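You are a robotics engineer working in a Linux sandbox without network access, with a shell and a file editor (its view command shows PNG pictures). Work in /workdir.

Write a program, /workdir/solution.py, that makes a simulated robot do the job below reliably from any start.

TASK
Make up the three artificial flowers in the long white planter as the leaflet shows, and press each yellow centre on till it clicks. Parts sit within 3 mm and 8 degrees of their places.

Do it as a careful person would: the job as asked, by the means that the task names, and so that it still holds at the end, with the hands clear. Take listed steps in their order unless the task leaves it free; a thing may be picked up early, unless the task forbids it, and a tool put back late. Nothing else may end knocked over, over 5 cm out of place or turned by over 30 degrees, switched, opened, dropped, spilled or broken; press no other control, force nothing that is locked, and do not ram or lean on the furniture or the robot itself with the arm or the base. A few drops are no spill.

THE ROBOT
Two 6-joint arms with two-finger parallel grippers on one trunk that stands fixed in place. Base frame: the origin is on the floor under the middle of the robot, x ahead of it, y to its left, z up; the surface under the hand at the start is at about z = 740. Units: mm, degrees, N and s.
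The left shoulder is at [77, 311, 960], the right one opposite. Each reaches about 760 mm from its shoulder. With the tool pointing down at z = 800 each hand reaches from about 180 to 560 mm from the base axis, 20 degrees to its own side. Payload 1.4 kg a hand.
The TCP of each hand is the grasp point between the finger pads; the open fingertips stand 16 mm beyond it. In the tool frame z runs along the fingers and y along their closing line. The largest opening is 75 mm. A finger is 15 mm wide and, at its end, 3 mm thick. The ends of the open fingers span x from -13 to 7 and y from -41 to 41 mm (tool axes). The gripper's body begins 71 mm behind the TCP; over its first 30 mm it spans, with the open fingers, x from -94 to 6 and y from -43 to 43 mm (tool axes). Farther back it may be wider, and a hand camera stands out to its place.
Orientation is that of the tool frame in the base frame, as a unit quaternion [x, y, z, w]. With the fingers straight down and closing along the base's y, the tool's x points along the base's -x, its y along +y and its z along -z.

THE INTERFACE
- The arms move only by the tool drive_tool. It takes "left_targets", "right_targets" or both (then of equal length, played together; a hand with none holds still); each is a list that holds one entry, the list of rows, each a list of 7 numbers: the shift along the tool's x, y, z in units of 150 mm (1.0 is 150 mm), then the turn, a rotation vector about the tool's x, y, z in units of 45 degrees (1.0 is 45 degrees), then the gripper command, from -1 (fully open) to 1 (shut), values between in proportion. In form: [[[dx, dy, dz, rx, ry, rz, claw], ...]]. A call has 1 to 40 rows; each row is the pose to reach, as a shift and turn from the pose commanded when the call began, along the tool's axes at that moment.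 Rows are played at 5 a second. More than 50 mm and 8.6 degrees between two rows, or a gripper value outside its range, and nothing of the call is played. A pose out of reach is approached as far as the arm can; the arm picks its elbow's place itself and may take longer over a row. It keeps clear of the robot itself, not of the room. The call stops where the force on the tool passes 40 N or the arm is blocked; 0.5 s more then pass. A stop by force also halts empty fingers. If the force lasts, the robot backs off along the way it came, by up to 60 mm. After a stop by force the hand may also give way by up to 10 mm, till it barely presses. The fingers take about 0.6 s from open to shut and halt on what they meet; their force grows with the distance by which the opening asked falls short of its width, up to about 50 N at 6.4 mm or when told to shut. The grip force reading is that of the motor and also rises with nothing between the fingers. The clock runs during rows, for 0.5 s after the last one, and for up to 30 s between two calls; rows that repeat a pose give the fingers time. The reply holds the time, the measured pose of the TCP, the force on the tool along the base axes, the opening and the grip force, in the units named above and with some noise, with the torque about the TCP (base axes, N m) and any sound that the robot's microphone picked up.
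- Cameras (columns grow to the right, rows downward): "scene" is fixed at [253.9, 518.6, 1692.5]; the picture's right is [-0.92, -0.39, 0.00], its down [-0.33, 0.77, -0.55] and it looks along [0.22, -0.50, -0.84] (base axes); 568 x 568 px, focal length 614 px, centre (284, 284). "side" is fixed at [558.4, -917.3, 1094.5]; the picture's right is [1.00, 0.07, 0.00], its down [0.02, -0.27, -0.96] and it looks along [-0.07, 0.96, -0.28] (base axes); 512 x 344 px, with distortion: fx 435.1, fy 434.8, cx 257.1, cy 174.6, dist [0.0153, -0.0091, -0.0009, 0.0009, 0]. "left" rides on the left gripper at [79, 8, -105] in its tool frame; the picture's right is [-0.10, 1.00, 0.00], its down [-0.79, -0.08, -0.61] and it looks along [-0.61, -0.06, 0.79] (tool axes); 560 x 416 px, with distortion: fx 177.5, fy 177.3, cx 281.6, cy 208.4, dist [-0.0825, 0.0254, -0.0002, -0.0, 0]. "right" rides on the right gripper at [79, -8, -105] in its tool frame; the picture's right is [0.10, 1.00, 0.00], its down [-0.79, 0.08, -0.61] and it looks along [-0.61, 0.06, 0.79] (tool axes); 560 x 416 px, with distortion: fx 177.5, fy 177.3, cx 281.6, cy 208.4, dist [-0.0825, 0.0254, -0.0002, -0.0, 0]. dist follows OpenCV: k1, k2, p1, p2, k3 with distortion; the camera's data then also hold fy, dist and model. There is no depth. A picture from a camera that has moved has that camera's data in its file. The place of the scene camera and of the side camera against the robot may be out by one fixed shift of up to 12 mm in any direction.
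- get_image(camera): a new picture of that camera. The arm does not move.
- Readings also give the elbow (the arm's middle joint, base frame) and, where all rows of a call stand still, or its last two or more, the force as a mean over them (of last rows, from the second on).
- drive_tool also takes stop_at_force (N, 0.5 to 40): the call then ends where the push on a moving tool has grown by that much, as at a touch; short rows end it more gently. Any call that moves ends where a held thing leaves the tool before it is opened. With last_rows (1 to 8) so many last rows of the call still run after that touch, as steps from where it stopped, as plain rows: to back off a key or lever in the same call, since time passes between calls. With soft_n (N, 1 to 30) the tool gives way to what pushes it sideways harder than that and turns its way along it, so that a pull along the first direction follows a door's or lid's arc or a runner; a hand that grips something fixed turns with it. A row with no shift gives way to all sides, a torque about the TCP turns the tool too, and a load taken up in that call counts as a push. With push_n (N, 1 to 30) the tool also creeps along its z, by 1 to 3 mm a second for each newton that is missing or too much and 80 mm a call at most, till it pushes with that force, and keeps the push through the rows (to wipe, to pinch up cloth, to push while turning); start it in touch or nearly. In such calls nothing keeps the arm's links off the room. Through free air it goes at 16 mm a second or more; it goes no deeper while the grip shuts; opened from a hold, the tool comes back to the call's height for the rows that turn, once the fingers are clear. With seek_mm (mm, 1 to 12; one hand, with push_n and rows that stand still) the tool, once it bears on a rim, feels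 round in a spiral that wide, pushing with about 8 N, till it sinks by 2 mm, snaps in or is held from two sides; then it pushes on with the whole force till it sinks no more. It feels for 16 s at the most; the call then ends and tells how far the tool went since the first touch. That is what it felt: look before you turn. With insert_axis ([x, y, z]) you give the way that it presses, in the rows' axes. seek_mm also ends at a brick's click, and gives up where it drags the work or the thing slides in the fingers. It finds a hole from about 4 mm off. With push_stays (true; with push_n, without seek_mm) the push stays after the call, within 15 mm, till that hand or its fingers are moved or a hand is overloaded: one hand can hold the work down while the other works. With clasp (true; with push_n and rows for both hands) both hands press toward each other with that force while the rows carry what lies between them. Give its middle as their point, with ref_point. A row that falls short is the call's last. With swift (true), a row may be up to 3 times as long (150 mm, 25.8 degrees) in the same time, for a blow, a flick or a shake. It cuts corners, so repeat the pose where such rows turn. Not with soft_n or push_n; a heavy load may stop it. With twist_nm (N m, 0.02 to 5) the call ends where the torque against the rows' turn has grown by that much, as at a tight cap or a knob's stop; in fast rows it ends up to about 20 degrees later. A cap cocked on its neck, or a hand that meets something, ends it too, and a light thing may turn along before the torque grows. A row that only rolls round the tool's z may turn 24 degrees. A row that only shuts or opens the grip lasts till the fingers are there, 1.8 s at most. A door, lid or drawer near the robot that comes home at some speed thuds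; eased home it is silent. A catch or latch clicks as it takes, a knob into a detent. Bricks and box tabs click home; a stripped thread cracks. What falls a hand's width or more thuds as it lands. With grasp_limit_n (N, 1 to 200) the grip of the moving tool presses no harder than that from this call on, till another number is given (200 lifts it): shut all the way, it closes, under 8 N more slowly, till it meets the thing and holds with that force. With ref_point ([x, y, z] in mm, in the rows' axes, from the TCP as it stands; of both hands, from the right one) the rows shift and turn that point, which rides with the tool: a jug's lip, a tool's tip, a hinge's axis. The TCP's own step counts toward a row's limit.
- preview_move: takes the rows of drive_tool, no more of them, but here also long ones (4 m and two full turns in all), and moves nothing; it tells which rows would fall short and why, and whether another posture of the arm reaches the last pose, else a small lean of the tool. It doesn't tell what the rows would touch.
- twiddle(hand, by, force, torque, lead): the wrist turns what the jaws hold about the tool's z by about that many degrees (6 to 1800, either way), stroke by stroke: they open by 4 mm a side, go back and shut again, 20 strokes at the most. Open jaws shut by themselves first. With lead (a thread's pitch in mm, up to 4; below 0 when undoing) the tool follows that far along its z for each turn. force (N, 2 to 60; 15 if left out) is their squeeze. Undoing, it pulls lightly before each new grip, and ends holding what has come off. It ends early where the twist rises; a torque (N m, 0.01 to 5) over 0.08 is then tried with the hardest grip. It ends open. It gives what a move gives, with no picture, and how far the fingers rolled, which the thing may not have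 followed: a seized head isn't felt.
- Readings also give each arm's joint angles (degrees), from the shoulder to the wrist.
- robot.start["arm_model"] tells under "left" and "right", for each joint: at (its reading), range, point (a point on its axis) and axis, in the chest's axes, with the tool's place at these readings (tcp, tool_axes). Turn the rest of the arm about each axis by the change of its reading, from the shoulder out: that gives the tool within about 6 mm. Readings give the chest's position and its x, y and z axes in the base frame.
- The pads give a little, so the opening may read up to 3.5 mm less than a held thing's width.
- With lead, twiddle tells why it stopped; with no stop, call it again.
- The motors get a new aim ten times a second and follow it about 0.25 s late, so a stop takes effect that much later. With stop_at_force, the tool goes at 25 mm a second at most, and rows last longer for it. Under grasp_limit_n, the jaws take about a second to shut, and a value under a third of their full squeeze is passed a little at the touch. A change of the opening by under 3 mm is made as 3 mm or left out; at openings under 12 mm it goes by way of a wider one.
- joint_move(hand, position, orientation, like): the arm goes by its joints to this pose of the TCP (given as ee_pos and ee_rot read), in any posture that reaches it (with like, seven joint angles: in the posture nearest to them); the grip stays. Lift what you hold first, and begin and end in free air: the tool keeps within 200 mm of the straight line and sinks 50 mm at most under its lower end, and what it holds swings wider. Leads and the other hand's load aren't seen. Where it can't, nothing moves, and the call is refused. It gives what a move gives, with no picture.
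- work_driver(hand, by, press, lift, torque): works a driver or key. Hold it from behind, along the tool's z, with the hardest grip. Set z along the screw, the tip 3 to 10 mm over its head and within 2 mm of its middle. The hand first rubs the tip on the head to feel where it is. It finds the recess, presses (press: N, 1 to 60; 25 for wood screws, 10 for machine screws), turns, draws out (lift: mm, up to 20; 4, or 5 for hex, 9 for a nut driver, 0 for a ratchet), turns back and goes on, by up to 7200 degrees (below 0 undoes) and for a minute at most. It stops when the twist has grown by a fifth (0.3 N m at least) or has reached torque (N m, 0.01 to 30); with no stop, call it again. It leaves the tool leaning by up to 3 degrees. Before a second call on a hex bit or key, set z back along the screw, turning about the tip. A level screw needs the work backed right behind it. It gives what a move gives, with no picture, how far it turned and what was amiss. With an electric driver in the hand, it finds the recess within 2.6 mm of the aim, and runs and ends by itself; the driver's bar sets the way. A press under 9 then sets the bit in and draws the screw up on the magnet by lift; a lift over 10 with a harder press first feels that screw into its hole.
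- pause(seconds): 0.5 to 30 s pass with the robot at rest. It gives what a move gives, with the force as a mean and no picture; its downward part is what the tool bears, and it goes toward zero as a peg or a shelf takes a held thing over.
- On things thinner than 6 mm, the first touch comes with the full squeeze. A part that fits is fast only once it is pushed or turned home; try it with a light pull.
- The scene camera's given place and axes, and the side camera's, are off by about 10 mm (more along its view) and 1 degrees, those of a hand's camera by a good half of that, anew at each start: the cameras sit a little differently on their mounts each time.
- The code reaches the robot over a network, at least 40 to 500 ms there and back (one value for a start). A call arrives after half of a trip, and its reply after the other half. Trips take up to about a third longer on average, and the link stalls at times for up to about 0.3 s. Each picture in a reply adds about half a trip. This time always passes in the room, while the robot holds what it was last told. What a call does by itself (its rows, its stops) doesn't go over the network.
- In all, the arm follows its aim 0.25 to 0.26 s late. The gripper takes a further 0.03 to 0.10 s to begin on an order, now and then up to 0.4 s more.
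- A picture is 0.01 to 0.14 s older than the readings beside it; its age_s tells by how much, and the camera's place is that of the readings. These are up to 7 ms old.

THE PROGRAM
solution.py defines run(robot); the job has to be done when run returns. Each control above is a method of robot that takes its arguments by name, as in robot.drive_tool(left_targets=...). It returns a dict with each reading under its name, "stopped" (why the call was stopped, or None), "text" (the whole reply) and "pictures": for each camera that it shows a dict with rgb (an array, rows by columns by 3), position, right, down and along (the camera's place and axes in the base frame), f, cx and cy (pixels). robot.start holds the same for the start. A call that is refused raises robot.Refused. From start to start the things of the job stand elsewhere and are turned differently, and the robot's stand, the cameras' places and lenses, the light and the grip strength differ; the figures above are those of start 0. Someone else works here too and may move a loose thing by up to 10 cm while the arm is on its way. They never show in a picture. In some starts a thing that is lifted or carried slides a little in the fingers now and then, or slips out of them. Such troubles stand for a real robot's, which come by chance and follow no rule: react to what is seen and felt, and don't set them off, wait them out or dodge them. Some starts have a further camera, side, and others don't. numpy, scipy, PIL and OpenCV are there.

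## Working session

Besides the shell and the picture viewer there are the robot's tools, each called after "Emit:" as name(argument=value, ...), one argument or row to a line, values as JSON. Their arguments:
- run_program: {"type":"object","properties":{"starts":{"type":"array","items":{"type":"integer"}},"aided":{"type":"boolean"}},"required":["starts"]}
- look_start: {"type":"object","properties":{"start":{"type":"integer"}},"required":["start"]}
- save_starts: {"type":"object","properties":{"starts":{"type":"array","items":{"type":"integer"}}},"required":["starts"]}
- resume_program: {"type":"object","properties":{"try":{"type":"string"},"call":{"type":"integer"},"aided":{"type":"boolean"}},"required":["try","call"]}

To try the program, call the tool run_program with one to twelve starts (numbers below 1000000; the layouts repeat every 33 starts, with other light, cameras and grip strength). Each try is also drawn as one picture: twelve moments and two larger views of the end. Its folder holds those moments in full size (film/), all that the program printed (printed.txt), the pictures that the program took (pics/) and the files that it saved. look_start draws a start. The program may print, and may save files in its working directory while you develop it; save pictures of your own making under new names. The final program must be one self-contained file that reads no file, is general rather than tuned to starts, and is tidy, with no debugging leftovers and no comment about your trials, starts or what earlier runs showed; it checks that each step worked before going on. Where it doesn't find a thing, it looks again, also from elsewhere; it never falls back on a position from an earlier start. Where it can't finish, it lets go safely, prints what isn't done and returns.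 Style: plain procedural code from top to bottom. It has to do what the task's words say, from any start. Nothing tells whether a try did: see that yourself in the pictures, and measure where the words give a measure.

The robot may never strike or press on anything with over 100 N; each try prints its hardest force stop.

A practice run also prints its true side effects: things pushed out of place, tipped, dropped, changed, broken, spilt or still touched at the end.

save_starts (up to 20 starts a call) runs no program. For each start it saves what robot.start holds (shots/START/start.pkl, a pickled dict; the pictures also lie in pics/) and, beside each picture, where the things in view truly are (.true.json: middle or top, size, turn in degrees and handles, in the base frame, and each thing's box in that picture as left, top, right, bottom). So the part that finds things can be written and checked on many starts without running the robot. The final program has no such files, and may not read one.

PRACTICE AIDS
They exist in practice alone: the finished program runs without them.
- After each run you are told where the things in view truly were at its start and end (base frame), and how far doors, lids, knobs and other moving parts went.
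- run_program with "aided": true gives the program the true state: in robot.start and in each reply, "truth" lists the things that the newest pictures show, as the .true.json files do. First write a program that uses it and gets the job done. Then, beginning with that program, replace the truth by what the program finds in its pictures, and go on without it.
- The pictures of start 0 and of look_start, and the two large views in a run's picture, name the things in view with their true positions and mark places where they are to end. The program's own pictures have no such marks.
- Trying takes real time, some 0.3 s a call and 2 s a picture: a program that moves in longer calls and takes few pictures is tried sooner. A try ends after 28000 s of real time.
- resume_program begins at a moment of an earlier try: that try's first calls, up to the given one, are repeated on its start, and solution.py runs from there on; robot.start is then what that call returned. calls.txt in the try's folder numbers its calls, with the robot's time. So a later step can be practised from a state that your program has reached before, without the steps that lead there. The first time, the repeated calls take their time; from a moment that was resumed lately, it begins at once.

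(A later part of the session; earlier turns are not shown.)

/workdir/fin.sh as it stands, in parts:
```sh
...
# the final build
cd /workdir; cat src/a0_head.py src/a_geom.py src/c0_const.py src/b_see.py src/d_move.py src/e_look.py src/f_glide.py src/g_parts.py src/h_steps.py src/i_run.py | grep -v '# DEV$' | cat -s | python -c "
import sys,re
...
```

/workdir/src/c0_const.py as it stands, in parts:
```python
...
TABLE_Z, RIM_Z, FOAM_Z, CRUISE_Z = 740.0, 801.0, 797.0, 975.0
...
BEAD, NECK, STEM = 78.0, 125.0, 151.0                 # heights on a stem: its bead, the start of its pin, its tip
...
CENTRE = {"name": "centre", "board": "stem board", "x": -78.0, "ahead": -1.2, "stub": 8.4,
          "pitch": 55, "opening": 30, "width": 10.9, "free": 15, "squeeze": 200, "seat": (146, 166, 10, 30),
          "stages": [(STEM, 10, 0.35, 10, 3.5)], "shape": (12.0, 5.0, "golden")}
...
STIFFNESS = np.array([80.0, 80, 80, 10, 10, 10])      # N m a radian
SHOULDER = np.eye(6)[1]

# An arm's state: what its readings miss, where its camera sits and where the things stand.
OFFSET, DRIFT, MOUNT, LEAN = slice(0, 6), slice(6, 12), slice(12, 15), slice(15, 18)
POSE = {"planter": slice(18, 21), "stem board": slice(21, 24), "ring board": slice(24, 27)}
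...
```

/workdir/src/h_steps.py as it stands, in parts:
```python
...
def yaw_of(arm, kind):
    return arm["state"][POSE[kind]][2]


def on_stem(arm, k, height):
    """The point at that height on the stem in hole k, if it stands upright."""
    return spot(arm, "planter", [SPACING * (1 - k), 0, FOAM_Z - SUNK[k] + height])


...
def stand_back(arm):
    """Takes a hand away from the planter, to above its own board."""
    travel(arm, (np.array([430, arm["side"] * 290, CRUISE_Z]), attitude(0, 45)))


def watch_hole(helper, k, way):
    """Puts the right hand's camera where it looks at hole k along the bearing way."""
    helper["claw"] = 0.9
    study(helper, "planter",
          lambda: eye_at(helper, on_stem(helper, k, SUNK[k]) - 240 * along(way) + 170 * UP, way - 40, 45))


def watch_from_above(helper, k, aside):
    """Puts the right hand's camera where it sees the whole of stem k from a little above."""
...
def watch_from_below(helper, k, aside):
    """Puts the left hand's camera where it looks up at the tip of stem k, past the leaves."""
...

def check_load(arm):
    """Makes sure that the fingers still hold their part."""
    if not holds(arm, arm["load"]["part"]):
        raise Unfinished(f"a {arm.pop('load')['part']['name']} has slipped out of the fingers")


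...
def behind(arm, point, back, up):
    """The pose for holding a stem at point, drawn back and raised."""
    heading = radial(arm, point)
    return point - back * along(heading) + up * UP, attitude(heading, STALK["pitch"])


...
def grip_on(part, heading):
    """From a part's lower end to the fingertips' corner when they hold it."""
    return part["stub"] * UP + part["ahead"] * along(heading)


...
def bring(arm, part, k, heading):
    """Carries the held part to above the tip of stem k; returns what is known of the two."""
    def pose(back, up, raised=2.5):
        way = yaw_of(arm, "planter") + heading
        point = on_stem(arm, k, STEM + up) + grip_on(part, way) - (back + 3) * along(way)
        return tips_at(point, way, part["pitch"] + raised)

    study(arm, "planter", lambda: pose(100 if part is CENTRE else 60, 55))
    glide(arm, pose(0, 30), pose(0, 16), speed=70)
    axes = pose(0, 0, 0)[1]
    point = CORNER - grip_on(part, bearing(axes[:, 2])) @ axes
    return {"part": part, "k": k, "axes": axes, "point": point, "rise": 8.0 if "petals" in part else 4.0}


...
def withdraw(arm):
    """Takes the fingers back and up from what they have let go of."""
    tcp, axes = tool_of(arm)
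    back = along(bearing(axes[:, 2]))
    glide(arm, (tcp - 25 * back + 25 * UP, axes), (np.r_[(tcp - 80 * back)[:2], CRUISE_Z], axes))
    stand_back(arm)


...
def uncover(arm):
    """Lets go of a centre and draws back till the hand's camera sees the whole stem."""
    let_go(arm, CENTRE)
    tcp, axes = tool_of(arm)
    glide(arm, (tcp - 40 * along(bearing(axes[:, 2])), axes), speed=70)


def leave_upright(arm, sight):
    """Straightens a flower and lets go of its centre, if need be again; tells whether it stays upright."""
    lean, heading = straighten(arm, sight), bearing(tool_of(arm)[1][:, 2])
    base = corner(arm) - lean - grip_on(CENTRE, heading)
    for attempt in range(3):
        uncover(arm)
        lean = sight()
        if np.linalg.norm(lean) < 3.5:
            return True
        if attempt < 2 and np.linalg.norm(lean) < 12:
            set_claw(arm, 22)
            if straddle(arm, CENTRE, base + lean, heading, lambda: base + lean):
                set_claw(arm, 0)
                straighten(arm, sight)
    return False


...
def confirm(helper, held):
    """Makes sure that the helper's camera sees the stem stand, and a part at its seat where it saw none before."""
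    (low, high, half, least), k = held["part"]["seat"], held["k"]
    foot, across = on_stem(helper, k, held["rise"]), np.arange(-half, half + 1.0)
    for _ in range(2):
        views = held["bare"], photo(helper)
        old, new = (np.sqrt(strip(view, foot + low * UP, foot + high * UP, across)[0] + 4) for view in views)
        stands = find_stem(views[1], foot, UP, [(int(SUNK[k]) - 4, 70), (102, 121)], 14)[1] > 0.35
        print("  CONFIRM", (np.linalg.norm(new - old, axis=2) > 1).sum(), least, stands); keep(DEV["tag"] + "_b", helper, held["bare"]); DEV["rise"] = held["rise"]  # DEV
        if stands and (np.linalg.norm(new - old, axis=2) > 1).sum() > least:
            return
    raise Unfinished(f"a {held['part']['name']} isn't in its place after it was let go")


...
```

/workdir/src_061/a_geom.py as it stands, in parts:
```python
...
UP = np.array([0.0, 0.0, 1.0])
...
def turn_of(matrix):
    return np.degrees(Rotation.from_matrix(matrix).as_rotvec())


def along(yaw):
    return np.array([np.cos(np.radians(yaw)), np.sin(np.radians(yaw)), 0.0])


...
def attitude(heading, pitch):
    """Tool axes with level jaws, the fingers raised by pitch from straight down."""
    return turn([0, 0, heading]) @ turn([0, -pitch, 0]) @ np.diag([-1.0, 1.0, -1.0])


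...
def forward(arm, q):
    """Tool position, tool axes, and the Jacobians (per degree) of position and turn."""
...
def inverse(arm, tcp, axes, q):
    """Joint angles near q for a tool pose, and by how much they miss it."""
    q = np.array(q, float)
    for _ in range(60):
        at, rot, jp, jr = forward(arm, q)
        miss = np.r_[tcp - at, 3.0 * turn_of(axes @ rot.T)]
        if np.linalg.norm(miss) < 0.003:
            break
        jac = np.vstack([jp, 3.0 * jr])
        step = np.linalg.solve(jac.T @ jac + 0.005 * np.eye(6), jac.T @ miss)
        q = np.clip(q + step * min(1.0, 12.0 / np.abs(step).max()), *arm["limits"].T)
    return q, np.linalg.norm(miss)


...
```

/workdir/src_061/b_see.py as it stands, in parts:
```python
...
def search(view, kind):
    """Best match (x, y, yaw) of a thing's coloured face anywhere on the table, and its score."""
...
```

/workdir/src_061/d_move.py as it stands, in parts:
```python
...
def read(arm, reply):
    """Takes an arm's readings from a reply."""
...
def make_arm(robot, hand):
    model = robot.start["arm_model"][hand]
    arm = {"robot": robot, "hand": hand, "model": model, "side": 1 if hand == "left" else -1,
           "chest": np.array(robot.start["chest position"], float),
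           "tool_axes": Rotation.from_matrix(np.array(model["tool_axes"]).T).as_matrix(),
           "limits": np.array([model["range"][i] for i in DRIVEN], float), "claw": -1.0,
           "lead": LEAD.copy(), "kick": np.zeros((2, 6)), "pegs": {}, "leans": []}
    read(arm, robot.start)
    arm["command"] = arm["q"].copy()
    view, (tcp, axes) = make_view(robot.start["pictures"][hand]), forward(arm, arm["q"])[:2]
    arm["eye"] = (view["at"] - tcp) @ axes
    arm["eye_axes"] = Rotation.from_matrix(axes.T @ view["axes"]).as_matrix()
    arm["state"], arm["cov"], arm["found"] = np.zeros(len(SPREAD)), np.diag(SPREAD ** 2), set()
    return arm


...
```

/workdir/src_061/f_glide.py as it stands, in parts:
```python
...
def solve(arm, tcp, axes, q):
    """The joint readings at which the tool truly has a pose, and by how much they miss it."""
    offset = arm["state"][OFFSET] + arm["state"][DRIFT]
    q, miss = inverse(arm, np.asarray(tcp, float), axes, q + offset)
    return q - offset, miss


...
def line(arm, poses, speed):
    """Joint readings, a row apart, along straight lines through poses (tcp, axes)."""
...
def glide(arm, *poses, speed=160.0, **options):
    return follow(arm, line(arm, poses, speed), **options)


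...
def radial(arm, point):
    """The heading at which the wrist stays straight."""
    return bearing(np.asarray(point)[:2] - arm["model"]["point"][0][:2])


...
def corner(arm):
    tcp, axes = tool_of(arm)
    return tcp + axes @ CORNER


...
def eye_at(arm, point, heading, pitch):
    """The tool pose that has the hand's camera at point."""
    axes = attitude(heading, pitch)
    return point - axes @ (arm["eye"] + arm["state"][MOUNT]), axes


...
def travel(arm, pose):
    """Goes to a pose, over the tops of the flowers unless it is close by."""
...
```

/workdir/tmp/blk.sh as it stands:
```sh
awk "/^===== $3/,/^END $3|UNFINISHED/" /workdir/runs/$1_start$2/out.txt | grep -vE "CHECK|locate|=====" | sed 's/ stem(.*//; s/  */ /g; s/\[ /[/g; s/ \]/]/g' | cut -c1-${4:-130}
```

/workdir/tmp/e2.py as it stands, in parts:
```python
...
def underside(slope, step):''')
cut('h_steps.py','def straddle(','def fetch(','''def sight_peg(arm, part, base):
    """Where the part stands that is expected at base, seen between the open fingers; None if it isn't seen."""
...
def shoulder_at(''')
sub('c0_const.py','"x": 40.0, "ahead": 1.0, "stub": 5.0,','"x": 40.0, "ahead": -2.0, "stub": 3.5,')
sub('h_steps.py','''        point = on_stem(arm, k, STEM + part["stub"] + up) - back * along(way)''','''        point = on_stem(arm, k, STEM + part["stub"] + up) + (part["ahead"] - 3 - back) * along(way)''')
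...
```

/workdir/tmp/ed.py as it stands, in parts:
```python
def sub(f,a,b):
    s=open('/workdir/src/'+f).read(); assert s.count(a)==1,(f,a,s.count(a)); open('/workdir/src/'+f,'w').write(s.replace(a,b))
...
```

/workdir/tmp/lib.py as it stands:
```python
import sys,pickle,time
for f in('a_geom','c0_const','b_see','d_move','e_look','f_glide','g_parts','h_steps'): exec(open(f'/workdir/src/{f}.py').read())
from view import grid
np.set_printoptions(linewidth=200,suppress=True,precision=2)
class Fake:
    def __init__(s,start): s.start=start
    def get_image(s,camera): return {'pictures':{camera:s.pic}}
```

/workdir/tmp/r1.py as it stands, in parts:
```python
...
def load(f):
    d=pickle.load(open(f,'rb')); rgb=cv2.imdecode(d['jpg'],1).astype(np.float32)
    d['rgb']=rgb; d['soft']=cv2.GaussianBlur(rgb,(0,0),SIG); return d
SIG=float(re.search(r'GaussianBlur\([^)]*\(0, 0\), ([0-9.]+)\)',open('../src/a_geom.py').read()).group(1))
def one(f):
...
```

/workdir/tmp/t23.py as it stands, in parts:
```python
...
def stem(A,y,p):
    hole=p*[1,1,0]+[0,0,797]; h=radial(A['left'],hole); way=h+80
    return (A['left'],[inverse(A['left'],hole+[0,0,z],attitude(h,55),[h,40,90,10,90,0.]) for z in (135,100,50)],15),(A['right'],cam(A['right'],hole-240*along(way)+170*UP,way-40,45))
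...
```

Emit:
resume_program(
  try="061_start1025",
  call=597,
  aided=true,
)

```text
start 1025: the program ran to its end; ended at 845 s after 2 calls; force stops 0; side effects: fl heart0 is still touched; picture: runs/067_start1025/film.png
truly, at the start (base frame, mm): flower planter middle [533.0, -47.0, 770.0], turned -100.0 degrees; flower stem middle [608.0, 382.0, 819.0], turned 113.0 degrees; leaf collar middle [543.0, 354.0, 772.0], turned 23.0 degrees; large petal ring middle [549.0, -321.0, 756.0], turned 96.0 degrees; small petal ring middle [472.0, -400.0, 757.0], turned 96.0 degrees; flower stem middle [635.0, 317.0, 819.0], turned 113.0 degrees; leaf collar middle [570.0, 290.0, 772.0], turned 23.0 degrees; large petal ring middle [556.0, -391.0, 756.0], turned 96.0 degrees; small petal ring middle [458.0, -261.0, 757.0], turned 96.0 degrees; flower stem middle [662.0, 252.0, 819.0], turned 113.0 degrees; leaf collar middle [597.0, 225.0, 772.0], turned 23.0 degrees; large petal ring middle [542.0, -251.0, 756.0], turned 96.0 degrees; small petal ring middle [465.0, -330.0, 757.0], turned 96.0 degrees; flower centre middle [480.0, 328.0, 770.0], turned 113.0 degrees; flower centre middle [508.0, 263.0, 770.0], turned 113.0 degrees; flower centre middle [535.0, 199.0, 770.0], turned 113.0 degrees
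truly, at the end (base frame, mm): flower planter middle [534.0, -47.0, 770.0], turned -100.0 degrees; flower stem middle [546.0, 22.0, 829.0], turned 71.0 degrees; leaf collar middle [546.0, 22.0, 839.0], turned -12.0 degrees; large petal ring middle [546.0, 22.0, 887.0], turned 105.0 degrees; small petal ring middle [521.0, -116.0, 897.0], turned 140.0 degrees; flower stem middle [533.0, -47.0, 849.0], turned 74.0 degrees; leaf collar middle [533.0, -47.0, 859.0], turned -65.0 degrees; large petal ring middle [532.0, -47.0, 907.0], turned 157.0 degrees; small petal ring middle [533.0, -48.0, 917.0], turned 139.0 degrees; flower stem middle [521.0, -116.0, 829.0], turned 67.0 degrees; leaf collar middle [521.0, -116.0, 839.0], turned -8.0 degrees; large petal ring middle [521.0, -115.0, 887.0], turned 106.0 degrees; small petal ring middle [546.0, 21.0, 897.0], turned 138.0 degrees; flower centre middle [546.0, 22.0, 908.0], turned 59.0 degrees; flower centre middle [507.0, 264.0, 770.0], turned 113.0 degrees; flower centre middle [521.0, -116.0, 906.0], turned 47.0 degrees
STOPPED None | HEARD None [[537.9, 20.1, 935.4], [0.218, 0.844, -0.138, 0.471], [-1.8, 1.2, -0.4], [-0.03, -0.05, 0.01], 10.9, [30.0, 26.7, 0.0, 99.9, -5.4, 89.4, 1.4]]
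[('r stem', [546.0, 22.0, 829.0], 71.0, 0), ('collar', [546.0, 22.0, 839.0], -12.0, 0), ('l ring', [546.0, 22.0, 887.0], 105.0, 0), ('l ring', [546.0, 21.0, 897.0], 138.0, 0), ('centre', [546.0, 22.0, 908.0], 59.0, 0)]
```

Emit:
resume_program(
  try="061_start1025",
  call=599,
  aided=true,
)

```text
start 1025: the program ran to its end; ended at 848 s after 2 calls; force stops 0; side effects: fl heart0 is still touched; picture: runs/068_start1025/film.png
truly, at the start (base frame, mm): flower planter middle [533.0, -47.0, 770.0], turned -100.0 degrees; flower stem middle [608.0, 382.0, 819.0], turned 113.0 degrees; leaf collar middle [543.0, 354.0, 772.0], turned 23.0 degrees; large petal ring middle [549.0, -321.0, 756.0], turned 96.0 degrees; small petal ring middle [472.0, -400.0, 757.0], turned 96.0 degrees; flower stem middle [635.0, 317.0, 819.0], turned 113.0 degrees; leaf collar middle [570.0, 290.0, 772.0], turned 23.0 degrees; large petal ring middle [556.0, -391.0, 756.0], turned 96.0 degrees; small petal ring middle [458.0, -261.0, 757.0], turned 96.0 degrees; flower stem middle [662.0, 252.0, 819.0], turned 113.0 degrees; leaf collar middle [597.0, 225.0, 772.0], turned 23.0 degrees; large petal ring middle [542.0, -251.0, 756.0], turned 96.0 degrees; small petal ring middle [465.0, -330.0, 757.0], turned 96.0 degrees; flower centre middle [480.0, 328.0, 770.0], turned 113.0 degrees; flower centre middle [508.0, 263.0, 770.0], turned 113.0 degrees; flower centre middle [535.0, 199.0, 770.0], turned 113.0 degrees
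truly, at the end (base frame, mm): flower planter middle [534.0, -47.0, 770.0], turned -100.0 degrees; flower stem middle [545.0, 22.0, 829.0], turned 71.0 degrees; leaf collar middle [545.0, 23.0, 839.0], turned -12.0 degrees; large petal ring middle [544.0, 24.0, 887.0], turned 105.0 degrees; small petal ring middle [521.0, -116.0, 897.0], turned 140.0 degrees; flower stem middle [533.0, -47.0, 849.0], turned 74.0 degrees; leaf collar middle [533.0, -47.0, 859.0], turned -65.0 degrees; large petal ring middle [532.0, -47.0, 907.0], turned 157.0 degrees; small petal ring middle [533.0, -48.0, 917.0], turned 139.0 degrees; flower stem middle [521.0, -116.0, 829.0], turned 67.0 degrees; leaf collar middle [521.0, -116.0, 839.0], turned -8.0 degrees; large petal ring middle [521.0, -115.0, 887.0], turned 106.0 degrees; small petal ring middle [544.0, 23.0, 897.0], turned 138.0 degrees; flower centre middle [544.0, 23.0, 906.0], turned 59.0 degrees; flower centre middle [507.0, 264.0, 770.0], turned 113.0 degrees; flower centre middle [521.0, -116.0, 906.0], turned 47.0 degrees
STOPPED None | HEARD snap [[534.2, 19.2, 931.1], [0.22, 0.847, -0.138, 0.465], [-0.3, 0.7, 5.1], [0.01, 0.01, 0.0], 10.9, [30.3, 26.8, 0.0, 100.2, -4.9, 89.3, 1.5]]
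[('r stem', [545.0, 22.0, 829.0], 71.0, 1), ('collar', [545.0, 23.0, 839.0], -12.0, 1), ('l ring', [544.0, 24.0, 887.0], 105.0, 1), ('l ring', [544.0, 23.0, 897.0], 138.0, 1), ('centre', [544.0, 23.0, 906.0], 59.0, 0)]
```

Emit:
resume_program(
  try="061_start1025",
  call=602,
  aided=true,
)

```text
start 1025: the program ran to its end; ended at 851 s after 2 calls; force stops 0; side effects: none; picture: runs/069_start1025/film.png
truly, at the start (base frame, mm): flower planter middle [533.0, -47.0, 770.0], turned -100.0 degrees; flower stem middle [608.0, 382.0, 819.0], turned 113.0 degrees; leaf collar middle [543.0, 354.0, 772.0], turned 23.0 degrees; large petal ring middle [549.0, -321.0, 756.0], turned 96.0 degrees; small petal ring middle [472.0, -400.0, 757.0], turned 96.0 degrees; flower stem middle [635.0, 317.0, 819.0], turned 113.0 degrees; leaf collar middle [570.0, 290.0, 772.0], turned 23.0 degrees; large petal ring middle [556.0, -391.0, 756.0], turned 96.0 degrees; small petal ring middle [458.0, -261.0, 757.0], turned 96.0 degrees; flower stem middle [662.0, 252.0, 819.0], turned 113.0 degrees; leaf collar middle [597.0, 225.0, 772.0], turned 23.0 degrees; large petal ring middle [542.0, -251.0, 756.0], turned 96.0 degrees; small petal ring middle [465.0, -330.0, 757.0], turned 96.0 degrees; flower centre middle [480.0, 328.0, 770.0], turned 113.0 degrees; flower centre middle [508.0, 263.0, 770.0], turned 113.0 degrees; flower centre middle [535.0, 199.0, 770.0], turned 113.0 degrees
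truly, at the end (base frame, mm): flower planter middle [534.0, -47.0, 770.0], turned -100.0 degrees; flower stem middle [545.0, 21.0, 829.0], turned 70.0 degrees; leaf collar middle [546.0, 22.0, 839.0], turned -12.0 degrees; large petal ring middle [546.0, 22.0, 887.0], turned 87.0 degrees; small petal ring middle [521.0, -116.0, 897.0], turned 140.0 degrees; flower stem middle [533.0, -47.0, 849.0], turned 74.0 degrees; leaf collar middle [533.0, -47.0, 859.0], turned -65.0 degrees; large petal ring middle [532.0, -47.0, 907.0], turned 157.0 degrees; small petal ring middle [533.0, -48.0, 917.0], turned 139.0 degrees; flower stem middle [521.0, -116.0, 829.0], turned 67.0 degrees; leaf collar middle [521.0, -116.0, 839.0], turned -8.0 degrees; large petal ring middle [521.0, -115.0, 887.0], turned 106.0 degrees; small petal ring middle [546.0, 21.0, 897.0], turned 119.0 degrees; flower centre middle [545.0, 21.0, 906.0], turned 59.0 degrees; flower centre middle [507.0, 264.0, 770.0], turned 113.0 degrees; flower centre middle [521.0, -116.0, 906.0], turned 47.0 degrees
STOPPED None | HEARD None [[535.8, 19.1, 934.2], [0.22, 0.845, -0.138, 0.468], [0.8, 0.1, 0.0], [0.02, 0.01, 0.0], 14.9, [30.2, 26.6, 0.0, 100.1, -5.2, 89.4, 1.5]]
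[('r stem', [545.0, 21.0, 829.0], 70.0, 0), ('collar', [546.0, 22.0, 839.0], -12.0, 0), ('l ring', [546.0, 22.0, 887.0], 87.0, 0), ('l ring', [546.0, 21.0, 897.0], 119.0, 0), ('centre', [545.0, 21.0, 906.0], 59.0, 0)]
```

Emit:
resume_program(
  try="061_start1025",
  call=601,
  aided=true,
)

```text
start 1025: the program ran to its end; ended at 850 s after 2 calls; force stops 0; side effects: fl heart0 is still touched; picture: runs/070_start1025/film.png
truly, at the start (base frame, mm): flower planter middle [533.0, -47.0, 770.0], turned -100.0 degrees; flower stem middle [608.0, 382.0, 819.0], turned 113.0 degrees; leaf collar middle [543.0, 354.0, 772.0], turned 23.0 degrees; large petal ring middle [549.0, -321.0, 756.0], turned 96.0 degrees; small petal ring middle [472.0, -400.0, 757.0], turned 96.0 degrees; flower stem middle [635.0, 317.0, 819.0], turned 113.0 degrees; leaf collar middle [570.0, 290.0, 772.0], turned 23.0 degrees; large petal ring middle [556.0, -391.0, 756.0], turned 96.0 degrees; small petal ring middle [458.0, -261.0, 757.0], turned 96.0 degrees; flower stem middle [662.0, 252.0, 819.0], turned 113.0 degrees; leaf collar middle [597.0, 225.0, 772.0], turned 23.0 degrees; large petal ring middle [542.0, -251.0, 756.0], turned 96.0 degrees; small petal ring middle [465.0, -330.0, 757.0], turned 96.0 degrees; flower centre middle [480.0, 328.0, 770.0], turned 113.0 degrees; flower centre middle [508.0, 263.0, 770.0], turned 113.0 degrees; flower centre middle [535.0, 199.0, 770.0], turned 113.0 degrees
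truly, at the end (base frame, mm): flower planter middle [534.0, -47.0, 770.0], turned -100.0 degrees; flower stem middle [545.0, 22.0, 830.0], turned 71.0 degrees; leaf collar middle [545.0, 23.0, 839.0], turned -12.0 degrees; large petal ring middle [544.0, 24.0, 887.0], turned 105.0 degrees; small petal ring middle [521.0, -116.0, 897.0], turned 140.0 degrees; flower stem middle [533.0, -47.0, 849.0], turned 74.0 degrees; leaf collar middle [533.0, -47.0, 859.0], turned -65.0 degrees; large petal ring middle [532.0, -47.0, 907.0], turned 157.0 degrees; small petal ring middle [533.0, -48.0, 917.0], turned 139.0 degrees; flower stem middle [521.0, -116.0, 829.0], turned 67.0 degrees; leaf collar middle [521.0, -116.0, 839.0], turned -8.0 degrees; large petal ring middle [521.0, -115.0, 887.0], turned 106.0 degrees; small petal ring middle [544.0, 23.0, 897.0], turned 138.0 degrees; flower centre middle [544.0, 23.0, 906.0], turned 59.0 degrees; flower centre middle [507.0, 264.0, 770.0], turned 113.0 degrees; flower centre middle [521.0, -116.0, 906.0], turned 47.0 degrees
STOPPED None | HEARD None [[535.4, 19.2, 933.7], [0.22, 0.845, -0.138, 0.468], [0.3, 0.3, -0.1], [0.02, -0.01, 0.0], 10.9, [30.2, 26.7, 0.0, 100.1, -5.1, 89.4, 1.5]]
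[('r stem', [545.0, 22.0, 829.0], 71.0, 1), ('collar', [545.0, 23.0, 839.0], -12.0, 1), ('l ring', [544.0, 24.0, 887.0], 105.0, 1), ('l ring', [544.0, 23.0, 897.0], 138.0, 1), ('centre', [544.0, 23.0, 906.0], 59.0, 0)]
```

```bash
cd /workdir; python - <<'E'
import glob,re,collections
rows=[]
for f in sorted(glob.glob('runs/*/out.txt')):
    t=open(f).read()
    E={m.group(1):m.group(2) for m in re.finditer(r'^END (\w\d) t \S+ (.*)$',t,re.M)}
    for k in '012':
        if 'S'+k in E and 'Y'+k in E:
            def y(s,n):
                m=re.search(n+r'\([^)]*y(-?\d+)',s); return int(m.group(1)) if m else None
            a=[y(E['S'+k],n) for n in('co','la','sm')]; b=[y(E['Y'+k],n) for n in('co','la','sm')]
            if None in a+b: continue
            rows.append((f[5:-8],k,[q-p for p,q in zip(a,b)]))
print(len(rows))
print(collections.Counter(max(abs(r[2][1]),abs(r[2][2])) for r in rows))
for r in rows:
    if max(map(abs,r[2]))>=3: print(r)
E
grep -h "claw 15" runs/04[3-9]*/out.txt runs/05[01]*/out.txt | head -8; bash tmp/blk.sh 051 $(ls -d runs/051_* | head -1 | sed 's/.*start//') Y2 | cut -c1-190
```

```text
239
Counter({0: 197, 1: 27, 2: 5, 3: 3, 5: 1, 9: 1, 4: 1, 16: 1, 6: 1, 11: 1, 20: 1})
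('032_start116', '0', [0, 2, 3])
('032_start119', '2', [0, -3, -5])
('034_start134', '2', [-3, -7, -9])
('034_start136', '0', [0, 1, 4])
('034_start136', '1', [0, 3, 3])
('036_start137', '0', [0, 1, 3])
('036_start146', '1', [-1, -11, -16])
('036_start150', '0', [0, -3, -6])
('039_start146', '0', [1, 1, 11])
('039_start146', '1', [1, 0, -20])
  claw 15 14.8 (531 -113 906 y51 t1) stem(532 -114 830 y69 t1) -> (532 -115 906 y51 t0) stem(532 -115 829 y69 t0)
  claw 15 14.8 (537 27 906 y61 t1) stem(537 26 830 y69 t1) -> (538 25 906 y61 t0) stem(538 25 829 y69 t0)
  claw 15 14.8 (535 -44 926 y56 t1) stem(535 -44 850 y69 t0) -> (535 -45 926 y56 t0) stem(535 -45 849 y69 t0)
  claw 15 14.8 (567 -131 906 y49 t1) stem(565 -130 830 y65 t1) -> (564 -129 906 y49 t0) stem(564 -129 829 y65 t0)
  claw 15 14.9 (543 10 906 y57 t2) stem(543 10 830 y53 t1) -> (544 9 906 y57 t0) stem(544 9 829 y53 t0)
  claw 15 14.6 (557 -65 926 y53 t1) stem(555 -63 850 y59 t3) -> (557 -66 926 y53 t2) stem(555 -63 850 y59 t2)
  claw 15 15.0 (552 -112 907 y50 t3) stem(552 -113 830 y35 t1) -> (554 -114 906 y50 t0) stem(554 -114 829 y35 t0)
  claw 15 14.8 (530 26 906 y58 t2) stem(531 25 830 y41 t1) -> (532 24 906 y58 t0) stem(532 25 829 y41 t0)
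```

```bash
cd /workdir; ls runs/070_start1025/pics runs/069_start1025/pics; python tmp/pc.py 3 30 543 22 918 067_start1025:$(ls runs/067_start1025/pics | grep left.png | tail -1 | cut -d_ -f1) 070_start1025:$(ls runs/070_start1025/pics | grep left.png | tail -1| cut -d_ -f1) 069_start1025:$(ls runs/069_start1025/pics | grep left.png | tail -1| cut -d_ -f1) 067_start1025:$(ls runs/067_start1025/pics | grep right.png | tail -1 | cut -d_ -f1) 070_start1025:$(ls runs/070_start1025/pics | grep right.png | tail -1| cut -d_ -f1) 069_start1025:$(ls runs/069_start1025/pics | grep right.png | tail -1| cut -d_ -f1); python -c "
from PIL import Image
im=Image.open('/workdir/tmp/v.png'); im.resize((im.width*3//2,im.height*3//2),Image.LANCZOS).save('/workdir/tmp/v.png')"
```

```text
runs/069_start1025/pics:
659_left.json
659_left.png
660_right.json
660_right.png

runs/070_start1025/pics:
657_left.json
657_left.png
658_right.json
658_right.png
```

View /workdir/tmp/v.png

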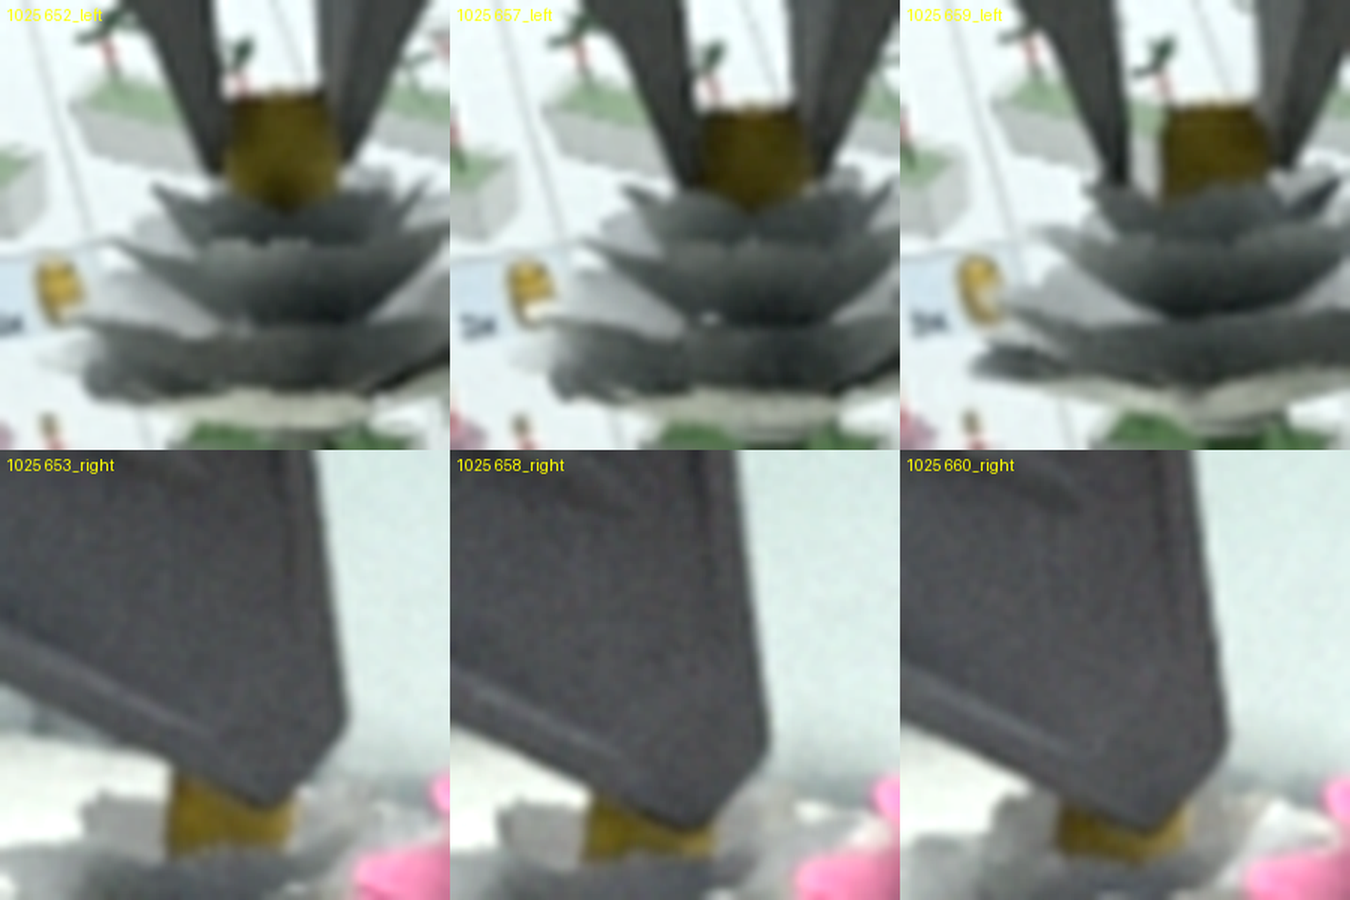

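```bash
cd /workdir/tmp; cat ed.py; cat > t_reach.py <<'E'
from lib import *
import json
rng=np.random.default_rng(0)
rec={}
def follow(arm,path,free=True,**o):
    path=np.array(path); r=rec.setdefault(TAG,[]); lim=arm['limits']
    r.append((path[:,2].min(), np.minimum(path-lim[:,0],lim[:,1]-path).min(0), S)); arm['q']=path[-1]
def shift_of(arm,kind): return 0
import lib
for n in ('follow','shift_of'): setattr(lib,n,globals()[n])
for S in range(33):
    s=pickle.load(open(f'../shots/{S}/start.pkl','rb'))
    T=json.load(open(f'../shots/{S}/pics/000_scene.true.json'))['things']
    P=[t for t in T if 'planter' in t['name']][0]
    L,R=make_arm(Fake(s),'left'),make_arm(Fake(s),'right')
    for a in (L,R):
        a['state'][POSE['planter']]=[*P['centre'][:2],P['yaw']]
        a['q']=inverse(a,np.array([430,a['side']*290,CRUISE_Z]),attitude(0,45),[0,0,120,20,90,0])[0]
    for k in range(3):
        TAG=f'hole{k}'; watch_hole(R,k,radial(L,on_stem(L,k,0))+80); stand_back(R)
        TAG=f'stem{k}'; travel(L,behind(L,on_stem(L,k,SUNK[k]),50,135)); glide(L,behind(L,on_stem(L,k,SUNK[k]),0,130),behind(L,on_stem(L,k,SUNK[k]),0,60)); stand_back(L)
        TAG=f'above{k}'; watch_from_above(R,k,0); stand_back(R)
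        TAG=f'below{k}'; watch_from_below(L,k,0); stand_back(L)
        TAG=f'collar{k}'; bring(L,COLLAR,k,LEAVES[k]+(-22,22,-22)[k]); withdraw(L)
        TAG=f'large{k}'; bring(R,LARGE,k,LARGE['heading']); withdraw(R)
        TAG=f'small{k}'; bring(R,SMALL,k,SMALL['heading']); withdraw(R)
        TAG=f'centre{k}'; bring(L,CENTRE,k,radial(L,on_stem(L,k,0))-P['yaw']); withdraw(L)
for t,r in sorted(rec.items()):
    e=sorted((round(x[0]),x[2]) for x in r)
    print(t,e[:5],np.min([x[1] for x in r],0).round())
E
time python t_reach.py
```

```text
def sub(f,a,b):
    s=open('/workdir/src/'+f).read(); assert s.count(a)==1,(f,a,s.count(a)); open('/workdir/src/'+f,'w').write(s.replace(a,b))
def cut(f,a,b,new):
    s=open('/workdir/src/'+f).read(); i=s.index(a); j=s.index(b,i+1) if b else len(s); open('/workdir/src/'+f,'w').write(s[:i]+new+s[j:])
above0 [(68, 28), (73, 16), (75, 11), (77, 17), (77, 18)] [148.  80.  53.  44.  62.  85.]
above1 [(72, 28), (76, 16), (78, 11), (79, 3), (79, 17)] [150.  80.  53.  49.  67.  93.]
above2 [(71, 28), (75, 3), (75, 16), (76, 11), (77, 17)] [143.  80.  53.  51.  62. 100.]
below0 [(33, 11), (34, 16), (39, 24), (40, 8), (40, 28)] [123.  63.  31.  17.  40. 102.]
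below1 [(68, 11), (69, 16), (70, 8), (71, 24), (72, 28)] [129.  76.  34.  16.  30.  96.]
below2 [(77, 31), (86, 8), (87, 11), (87, 32), (88, 1)] [135.  75.  30.   7.  20.  88.]
centre0 [(57, 11), (59, 8), (59, 16), (62, 24), (62, 28)] [129.  69.  52.  67.  84. 113.]
centre1 [(76, 8), (77, 11), (78, 16), (79, 1), (80, 24)] [134.  79.  52.  67.  85. 114.]
centre2 [(90, 31), (94, 8), (94, 31), (94, 32), (95, 1)] [140.  79.  49.  67.  86. 115.]
collar0 [(44, 11), (44, 16), (48, 24), (48, 28), (50, 8)] [119.  62.  42.  60.  55.  93.]
collar1 [(76, 8), (76, 11), (77, 16), (78, 31), (79, 24)] [129.  80.  52.  67.  65. 102.]
collar2 [(88, 31), (92, 31), (93, 8), (93, 11), (94, 16)] [130.  79.  50.  67.  63. 101.]
hole0 [(102, 28), (102, 28), (105, 3), (105, 3), (105, 11)] [150.  80.  53.  66.  81. 110.]
hole1 [(99, 27), (99, 27), (99, 31), (99, 31), (100, 28)] [150.  80.  53.  65.  78. 108.]
hole2 [(82, 31), (82, 31), (88, 20), (88, 20), (88, 27)] [148.  80.  53.  61.  77. 107.]
large0 [(81, 28), (85, 16), (85, 28), (86, 11), (87, 3)] [148.  80.  53.  59.  59.  88.]
large1 [(75, 28), (77, 31), (78, 3), (78, 27), (79, 16)] [140.  80.  53.  58.  66.  97.]
large2 [(57, 31), (63, 31), (66, 20), (67, 27), (67, 29)] [135.  72.  53.  56.  72. 103.]
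small0 [(84, 28), (88, 16), (88, 28), (89, 3), (89, 11)] [144.  80.  53.  64.  66.  96.]
small1 [(75, 31), (78, 28), (79, 27), (80, 3), (80, 20)] [137.  80.  53.  60.  69. 100.]
small2 [(53, 31), (59, 31), (65, 20), (66, 29), (66, 30)] [132.  70.  51.  53.  66.  96.]
stem0 [(33, 11), (35, 8), (36, 16), (41, 24), (42, 28)] [129.  58.  31.  55.  82. 112.]
stem1 [(66, 8), (66, 11), (68, 16), (69, 1), (70, 32)] [134.  70.  53.  67.  84. 113.]
stem2 [(78, 31), (83, 8), (83, 32), (84, 1), (84, 11)] [140.  76.  53.  67.  85. 114.]
real	0m48.276s
user	0m47.347s
sys	0m0.307s
```

```bash
cd /workdir/tmp; cat > t_path2.py <<'E'
from lib import *
s=pickle.load(open('../shots/1031/start.pkl','rb'))
def pose(helper,k,aside,distance=190, drop=-60, turned=10, pitch=45):
    tip, way = on_stem(helper, k, STEM), yaw_of(helper, "planter") + 60
    way = max(way, radial(helper, tip - 170 * along(way) + [0, 65, 0]) - 48) + aside
    return eye_at(helper, tip - distance * along(way) - drop * UP, way - turned, pitch)
for d in (0,8,16,24,40):
    L=make_arm(Fake(s),'left')
    L['state'][POSE['planter']]=[554+0.7*d,-66-0.7*d,-87]
    tcp=np.array([430,290,CRUISE_Z]); L['q']=inverse(L,tcp,attitude(0,45),[0,0,120,20,90,0])[0]
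    p=pose(L,0,0)
    path=line(L,[(np.r_[p[0][:2],CRUISE_Z],p[1]),p],160)
    print(d,'aim',p[0])
    for q in path[-5::2]: print('   ',q, forward(L,q)[0], turn_of(forward(L,q)[1]@p[1].T))
E
python t_path2.py
python - <<'E'
from ed import *
sub('a_geom.py','''    """Joint angles near q for a tool pose, and by how much they miss it."""
    q = np.array(q, float)
''','''    """Joint angles near q that come closest to a tool pose, and by how much they miss it."""
    q, (low, high) = np.array(q, float), arm["limits"].T
    low = np.minimum(low, q)
''')
sub('a_geom.py','''        step = np.linalg.solve(jac.T @ jac + 0.005 * np.eye(6), jac.T @ miss)
        q = np.clip(q + step * min(1.0, 12.0 / np.abs(step).max()), *arm["limits"].T)
''','''        for _ in range(2):
            step = np.linalg.solve(jac.T @ jac + 0.005 * np.eye(6), jac.T @ miss)
            jac = jac * ~np.where(step < 0, q <= low, q >= high)
        q = np.clip(q + step * 12.0 / max(np.abs(step).max(), 12.0), low, high)
''')
sub('d_move.py','''    read(arm, robot.start)
''','''    arm["limits"][2, 0] = LEAST_BEND
    read(arm, robot.start)
''')
sub('c0_const.py','''SHOULDER = np.eye(6)[1]
''','''SHOULDER = np.eye(6)[1]
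LEAST_BEND = 38.0                                     # of an elbow; a straighter arm is hard to steer
''')
E
python t_path2.py
```

```text
0 aim [ 487.61 -134.26  946.63]
    [45.25 42.1  56.93 36.5  97.68  7.75] [ 483.5  -103.95  975.  ] [-0.   -0.    2.64]
    [46.83 49.89 46.84 38.7  96.94  6.99] [ 487.61 -134.26  959.4 ] [-0. -0. -0.]
    [46.83 49.43 50.57 35.42 96.94  6.99] [ 487.61 -134.26  946.63] [-0. -0. -0.]
8 aim [ 493.21 -139.86  946.63]
    [45.24 44.52 52.77 38.24 97.68  7.74] [ 488.7  -109.15  975.  ] [-0.   -0.    2.64]
    [46.8  53.29 40.63 41.51 96.92  6.97] [ 493.21 -139.86  959.4 ] [-0. -0. -0.]
    [46.8  52.49 45.02 37.91 96.92  6.97] [ 493.21 -139.86  946.63] [-0. -0. -0.]
16 aim [ 498.81 -145.46  946.63]
    [45.24 47.16 48.12 40.24 97.68  7.74] [ 493.9  -114.35  975.  ] [-0.   -0.    2.64]
    [46.78 57.62 32.47 45.33 96.9   6.95] [ 498.81 -145.46  959.4 ] [-0. -0. -0.]
    [46.78 56.12 38.27 41.03 96.9   6.95] [ 498.81 -145.46  946.63] [-0. -0. -0.]
24 aim [ 504.41 -151.06  946.63]
    [45.24 50.16 42.74 42.63 97.68  7.74] [ 499.1  -119.55  975.  ] [-0.   -0.    2.64]
    [46.75 67.13 13.74 54.49 96.88  6.92] [ 504.33 -150.96  959.34] [-0.04 -0.05 -0.01]
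    [46.75 61.1  28.76 45.56 96.88  6.93] [ 504.41 -151.06  946.63] [-0. -0. -0.]
40 aim [ 515.61 -162.26  946.63]
    [45.33 60.79 22.61 52.12 97.62  7.68] [ 509.9  -132.11  975.  ] [-0.   -0.    2.47]
    [46.7  63.54 22.61 48.34 96.82  6.81] [ 507.55 -153.67  954.62] [-0.64 -0.66 -0.08]
    [46.7  64.81 22.61 47.32 96.83  6.83] [ 509.81 -156.08  943.41] [-0.47 -0.48 -0.06]
0 aim [ 487.61 -134.26  946.63]
    [45.25 42.1  56.93 36.5  97.68  7.75] [ 483.5  -103.95  975.  ] [-0.   -0.    2.64]
    [46.83 49.89 46.84 38.7  96.94  6.99] [ 487.61 -134.26  959.4 ] [-0. -0. -0.]
    [46.83 49.43 50.57 35.42 96.94  6.99] [ 487.61 -134.26  946.63] [-0. -0. -0.]
8 aim [ 493.21 -139.86  946.63]
    [45.24 44.52 52.77 38.24 97.68  7.74] [ 488.7  -109.15  975.  ] [-0.   -0.    2.64]
    [46.8  53.29 40.63 41.51 96.92  6.97] [ 493.21 -139.86  959.4 ] [-0. -0. -0.]
    [46.8  52.49 45.02 37.91 96.92  6.97] [ 493.21 -139.86  946.63] [-0. -0. -0.]
16 aim [ 498.81 -145.46  946.63]
    [45.24 47.16 48.12 40.24 97.68  7.74] [ 493.9  -114.35  975.  ] [-0.   -0.    2.64]
    [46.77 54.99 38.   41.69 96.88  6.88] [ 497.83 -144.39  958.78] [-0.51 -0.52 -0.06]
    [46.78 56.12 38.27 41.03 96.9   6.95] [ 498.81 -145.46  946.63] [-0. -0. -0.]
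24 aim [ 504.41 -151.06  946.63]
    [45.24 50.16 42.74 42.63 97.68  7.74] [ 499.1  -119.55  975.  ] [-0.   -0.    2.64]
    [46.74 55.46 38.   40.06 96.82  6.76] [ 501.87 -148.29  957.82] [-1.31 -1.34 -0.16]
    [46.75 56.71 38.   39.58 96.84  6.83] [ 502.88 -149.39  945.74] [-0.78 -0.8  -0.09]
40 aim [ 515.61 -162.26  946.63]
    [45.33 53.4  38.   42.53 97.57  7.52] [ 507.78 -129.9   973.59] [-1.08 -1.13  2.32]
    [46.68 56.42 38.   36.78 96.7   6.51] [ 509.8  -155.97  955.98] [-2.91 -2.99 -0.35]
    [46.69 57.65 38.   36.29 96.73  6.58] [ 510.77 -157.02  943.96] [-2.41 -2.46 -0.29]
```

```bash
cd /workdir/tmp; cat > t_q.py <<'E'
from lib import *
import json,glob
s=pickle.load(open('../shots/1031/start.pkl','rb'))
L=make_arm(Fake(s),'left'); L['limits'][2,0]=2
for f in sorted(glob.glob('../runs/061_start1031/pics/*_left.json')):
    j=json.load(open(f)); axes=np.array([j['right'],j['down'],j['along']]).T@L['eye_axes'].T
    tcp=np.array(j['position'])-axes@L['eye']
    q=inverse(L,tcp,axes,[30,30,90,20,90,0])[0]
    if q[2]<70: print(f[-13:-5],tcp,q)
E
python t_q.py
```

```text
047_left [ 545.69 -114.81  932.77] [40.58 48.62 61.05 15.92 91.1   2.96]
049_left [ 527.43 -114.52  926.22] [41.62 45.45 67.75 13.02 90.96  2.84]
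055_left [ 563.46 -148.4   927.64] [41.76 60.02 41.96 22.41 91.04  2.89]
058_left [ 561.8  -145.69  925.21] [41.7  60.04 41.77 23.58 91.11  2.87]
062_left [ 561.68 -145.87  925.27] [41.77 60.02 41.81 23.54 91.34  2.89]
065_left [ 561.42 -146.35  925.37] [41.82 60.07 41.7  23.59 91.35  2.89]
170_left [ 494.4  -114.97  981.  ] [ 49.15  38.4   69.1   18.56 115.33  20.58]
172_left [ 550.32 -137.12  958.79] [ 46.42  53.64  48.81  21.25 113.82  19.27]
175_left [ 551.46 -135.05  944.86] [ 45.96  54.86  48.57  21.84 112.87  19.77]
178_left [ 549.13 -137.26  943.46] [ 46.    54.96  48.36  22.3  111.88  19.76]
183_left [ 549.24 -135.39  916.76] [ 45.88  57.42  48.27  22.35 111.87  19.74]
186_left [ 550.15 -136.82  918.73] [ 45.9   57.29  48.46  21.66 111.83  19.76]
318_left [444.53 -91.97 762.19] [46.97 81.6  20.56 63.95 97.59 11.06]
411_left [500.32 -80.93 975.62] [41.02 38.09 65.01 29.52 92.16  6.19]
463_left [428.17 -74.44 794.32] [46.95 77.27 21.92 71.51 97.37 10.34]
553_left [500.24 -79.81 978.39] [40.91 37.68 65.16 29.56 92.01  5.98]
618_left [ 554.55 -136.69  944.8 ] [41.49 51.48 55.93 14.22 91.17  3.72]
623_left [ 550.99 -133.84  940.56] [41.6  51.36 56.06 15.67 91.5   3.69]
629_left [ 550.91 -132.14  941.48] [41.54 51.22 55.9  16.26 91.69  3.67]
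```

```bash
cd /workdir; python - <<'E'
import glob,pickle
r=[]
for f in glob.glob('runs/0[345]*/s0_a1.pkl'):
    v=pickle.load(open(f,'rb')); r.append((round(v['q'][2]+v['state'][2],1), round(v['q'][2],1), f[5:-10], int(f.split('start')[1].split('/')[0])%33))
print(sorted(r)[:14])
E
```

```text
[(np.float64(36.9), np.float64(36.9), '053_start1001', 11), (np.float64(37.4), np.float64(37.6), '041_start176', 11), (np.float64(37.8), np.float64(38.0), '036_start143', 11), (np.float64(40.0), np.float64(40.4), '043_start173', 8), (np.float64(40.3), np.float64(40.8), '041_start173', 8), (np.float64(42.2), np.float64(42.9), '044_start181', 16), (np.float64(42.5), np.float64(42.7), '034_start140', 8), (np.float64(47.8), np.float64(48.6), '043_start150', 18), (np.float64(48.4), np.float64(48.8), '030_start5', 5), (np.float64(48.6), np.float64(49.6), '036_start150', 18), (np.float64(48.7), np.float64(48.9), '030_start12', 12), (np.float64(48.8), np.float64(48.9), '041_start170', 5), (np.float64(48.9), np.float64(49.9), '038_start150', 18), (np.float64(49.7), np.float64(49.8), '036_start137', 5)]
```

```bash
cd /workdir/tmp; python - <<'E'
from ed import *
sub('c0_const.py','LEAST_BEND = 38.0','LEAST_BEND = 32.0')
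sub('h_steps.py','''    """Lets go of a centre and draws back till the hand's camera sees the whole stem."""
    let_go''','''    """Lets go of a centre and draws back till the hand's camera sees the whole stem.

    The flower is raised a little first, so that its petals sink clear of the opening fingers.
    """
    dip(arm, -3)
    let_go''')
sub('h_steps.py','''    base = corner(arm) - lean - grip_on(CENTRE, heading)
''','''    base = corner(arm) - lean - grip_on(CENTRE, heading) + 1.5 * UP
''')
sub('h_steps.py','''    glide(arm, pose(0, 30), pose(0, 16), speed=70)
''','''    check_load(arm)
    glide(arm, pose(0, 30), pose(0, 16), speed=70)
''')
E
cd ..; python - <<'E'
import glob,re,collections
out=[];n=collections.Counter()
for f in sorted(glob.glob('runs/0[345]*/out.txt')):
    if int(f[5:8])<38: continue
    for blk in open(f).read().split('===== ')[1:]:
        tag=blk[:2]; L=blk.split('\n')
        lift=[l for l in L if l.startswith('  lift 25')]
        sights=[l for l in L if re.match(r'    \d+ (miss|NOT)',l)]
        if not lift or not sights: continue
        i=max(j for j,l in enumerate(L[:L.index(sights[0])]) if l.startswith('  lift 25'))
        t=lambda l:(lambda m:int(m.group(1)) if m else None)(re.search(r' t(\d+)\)',l))
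        ts=[t(L[i])]+[t(l) for l in sights]; n[tag[0]]+=1
        if None in ts: continue
        if max(ts)>=7 and tag[0]!='s': out.append((f[5:-8],tag,ts))
        elif tag[0]=='s' and max(ts)>=6: out.append((f[5:-8],tag,ts))
print(n,len(out))
for o in out: print(o[0],o[1],o[2][:14])
E
```

```text
Counter({'s': 220, 'C': 215, 'L': 183, 'S': 181, 'Y': 175}) 1
038_start136 S1 [14, 21, 21, 21, 21, 21, 21, 21, 21, 21, 21, 21, 21]
```

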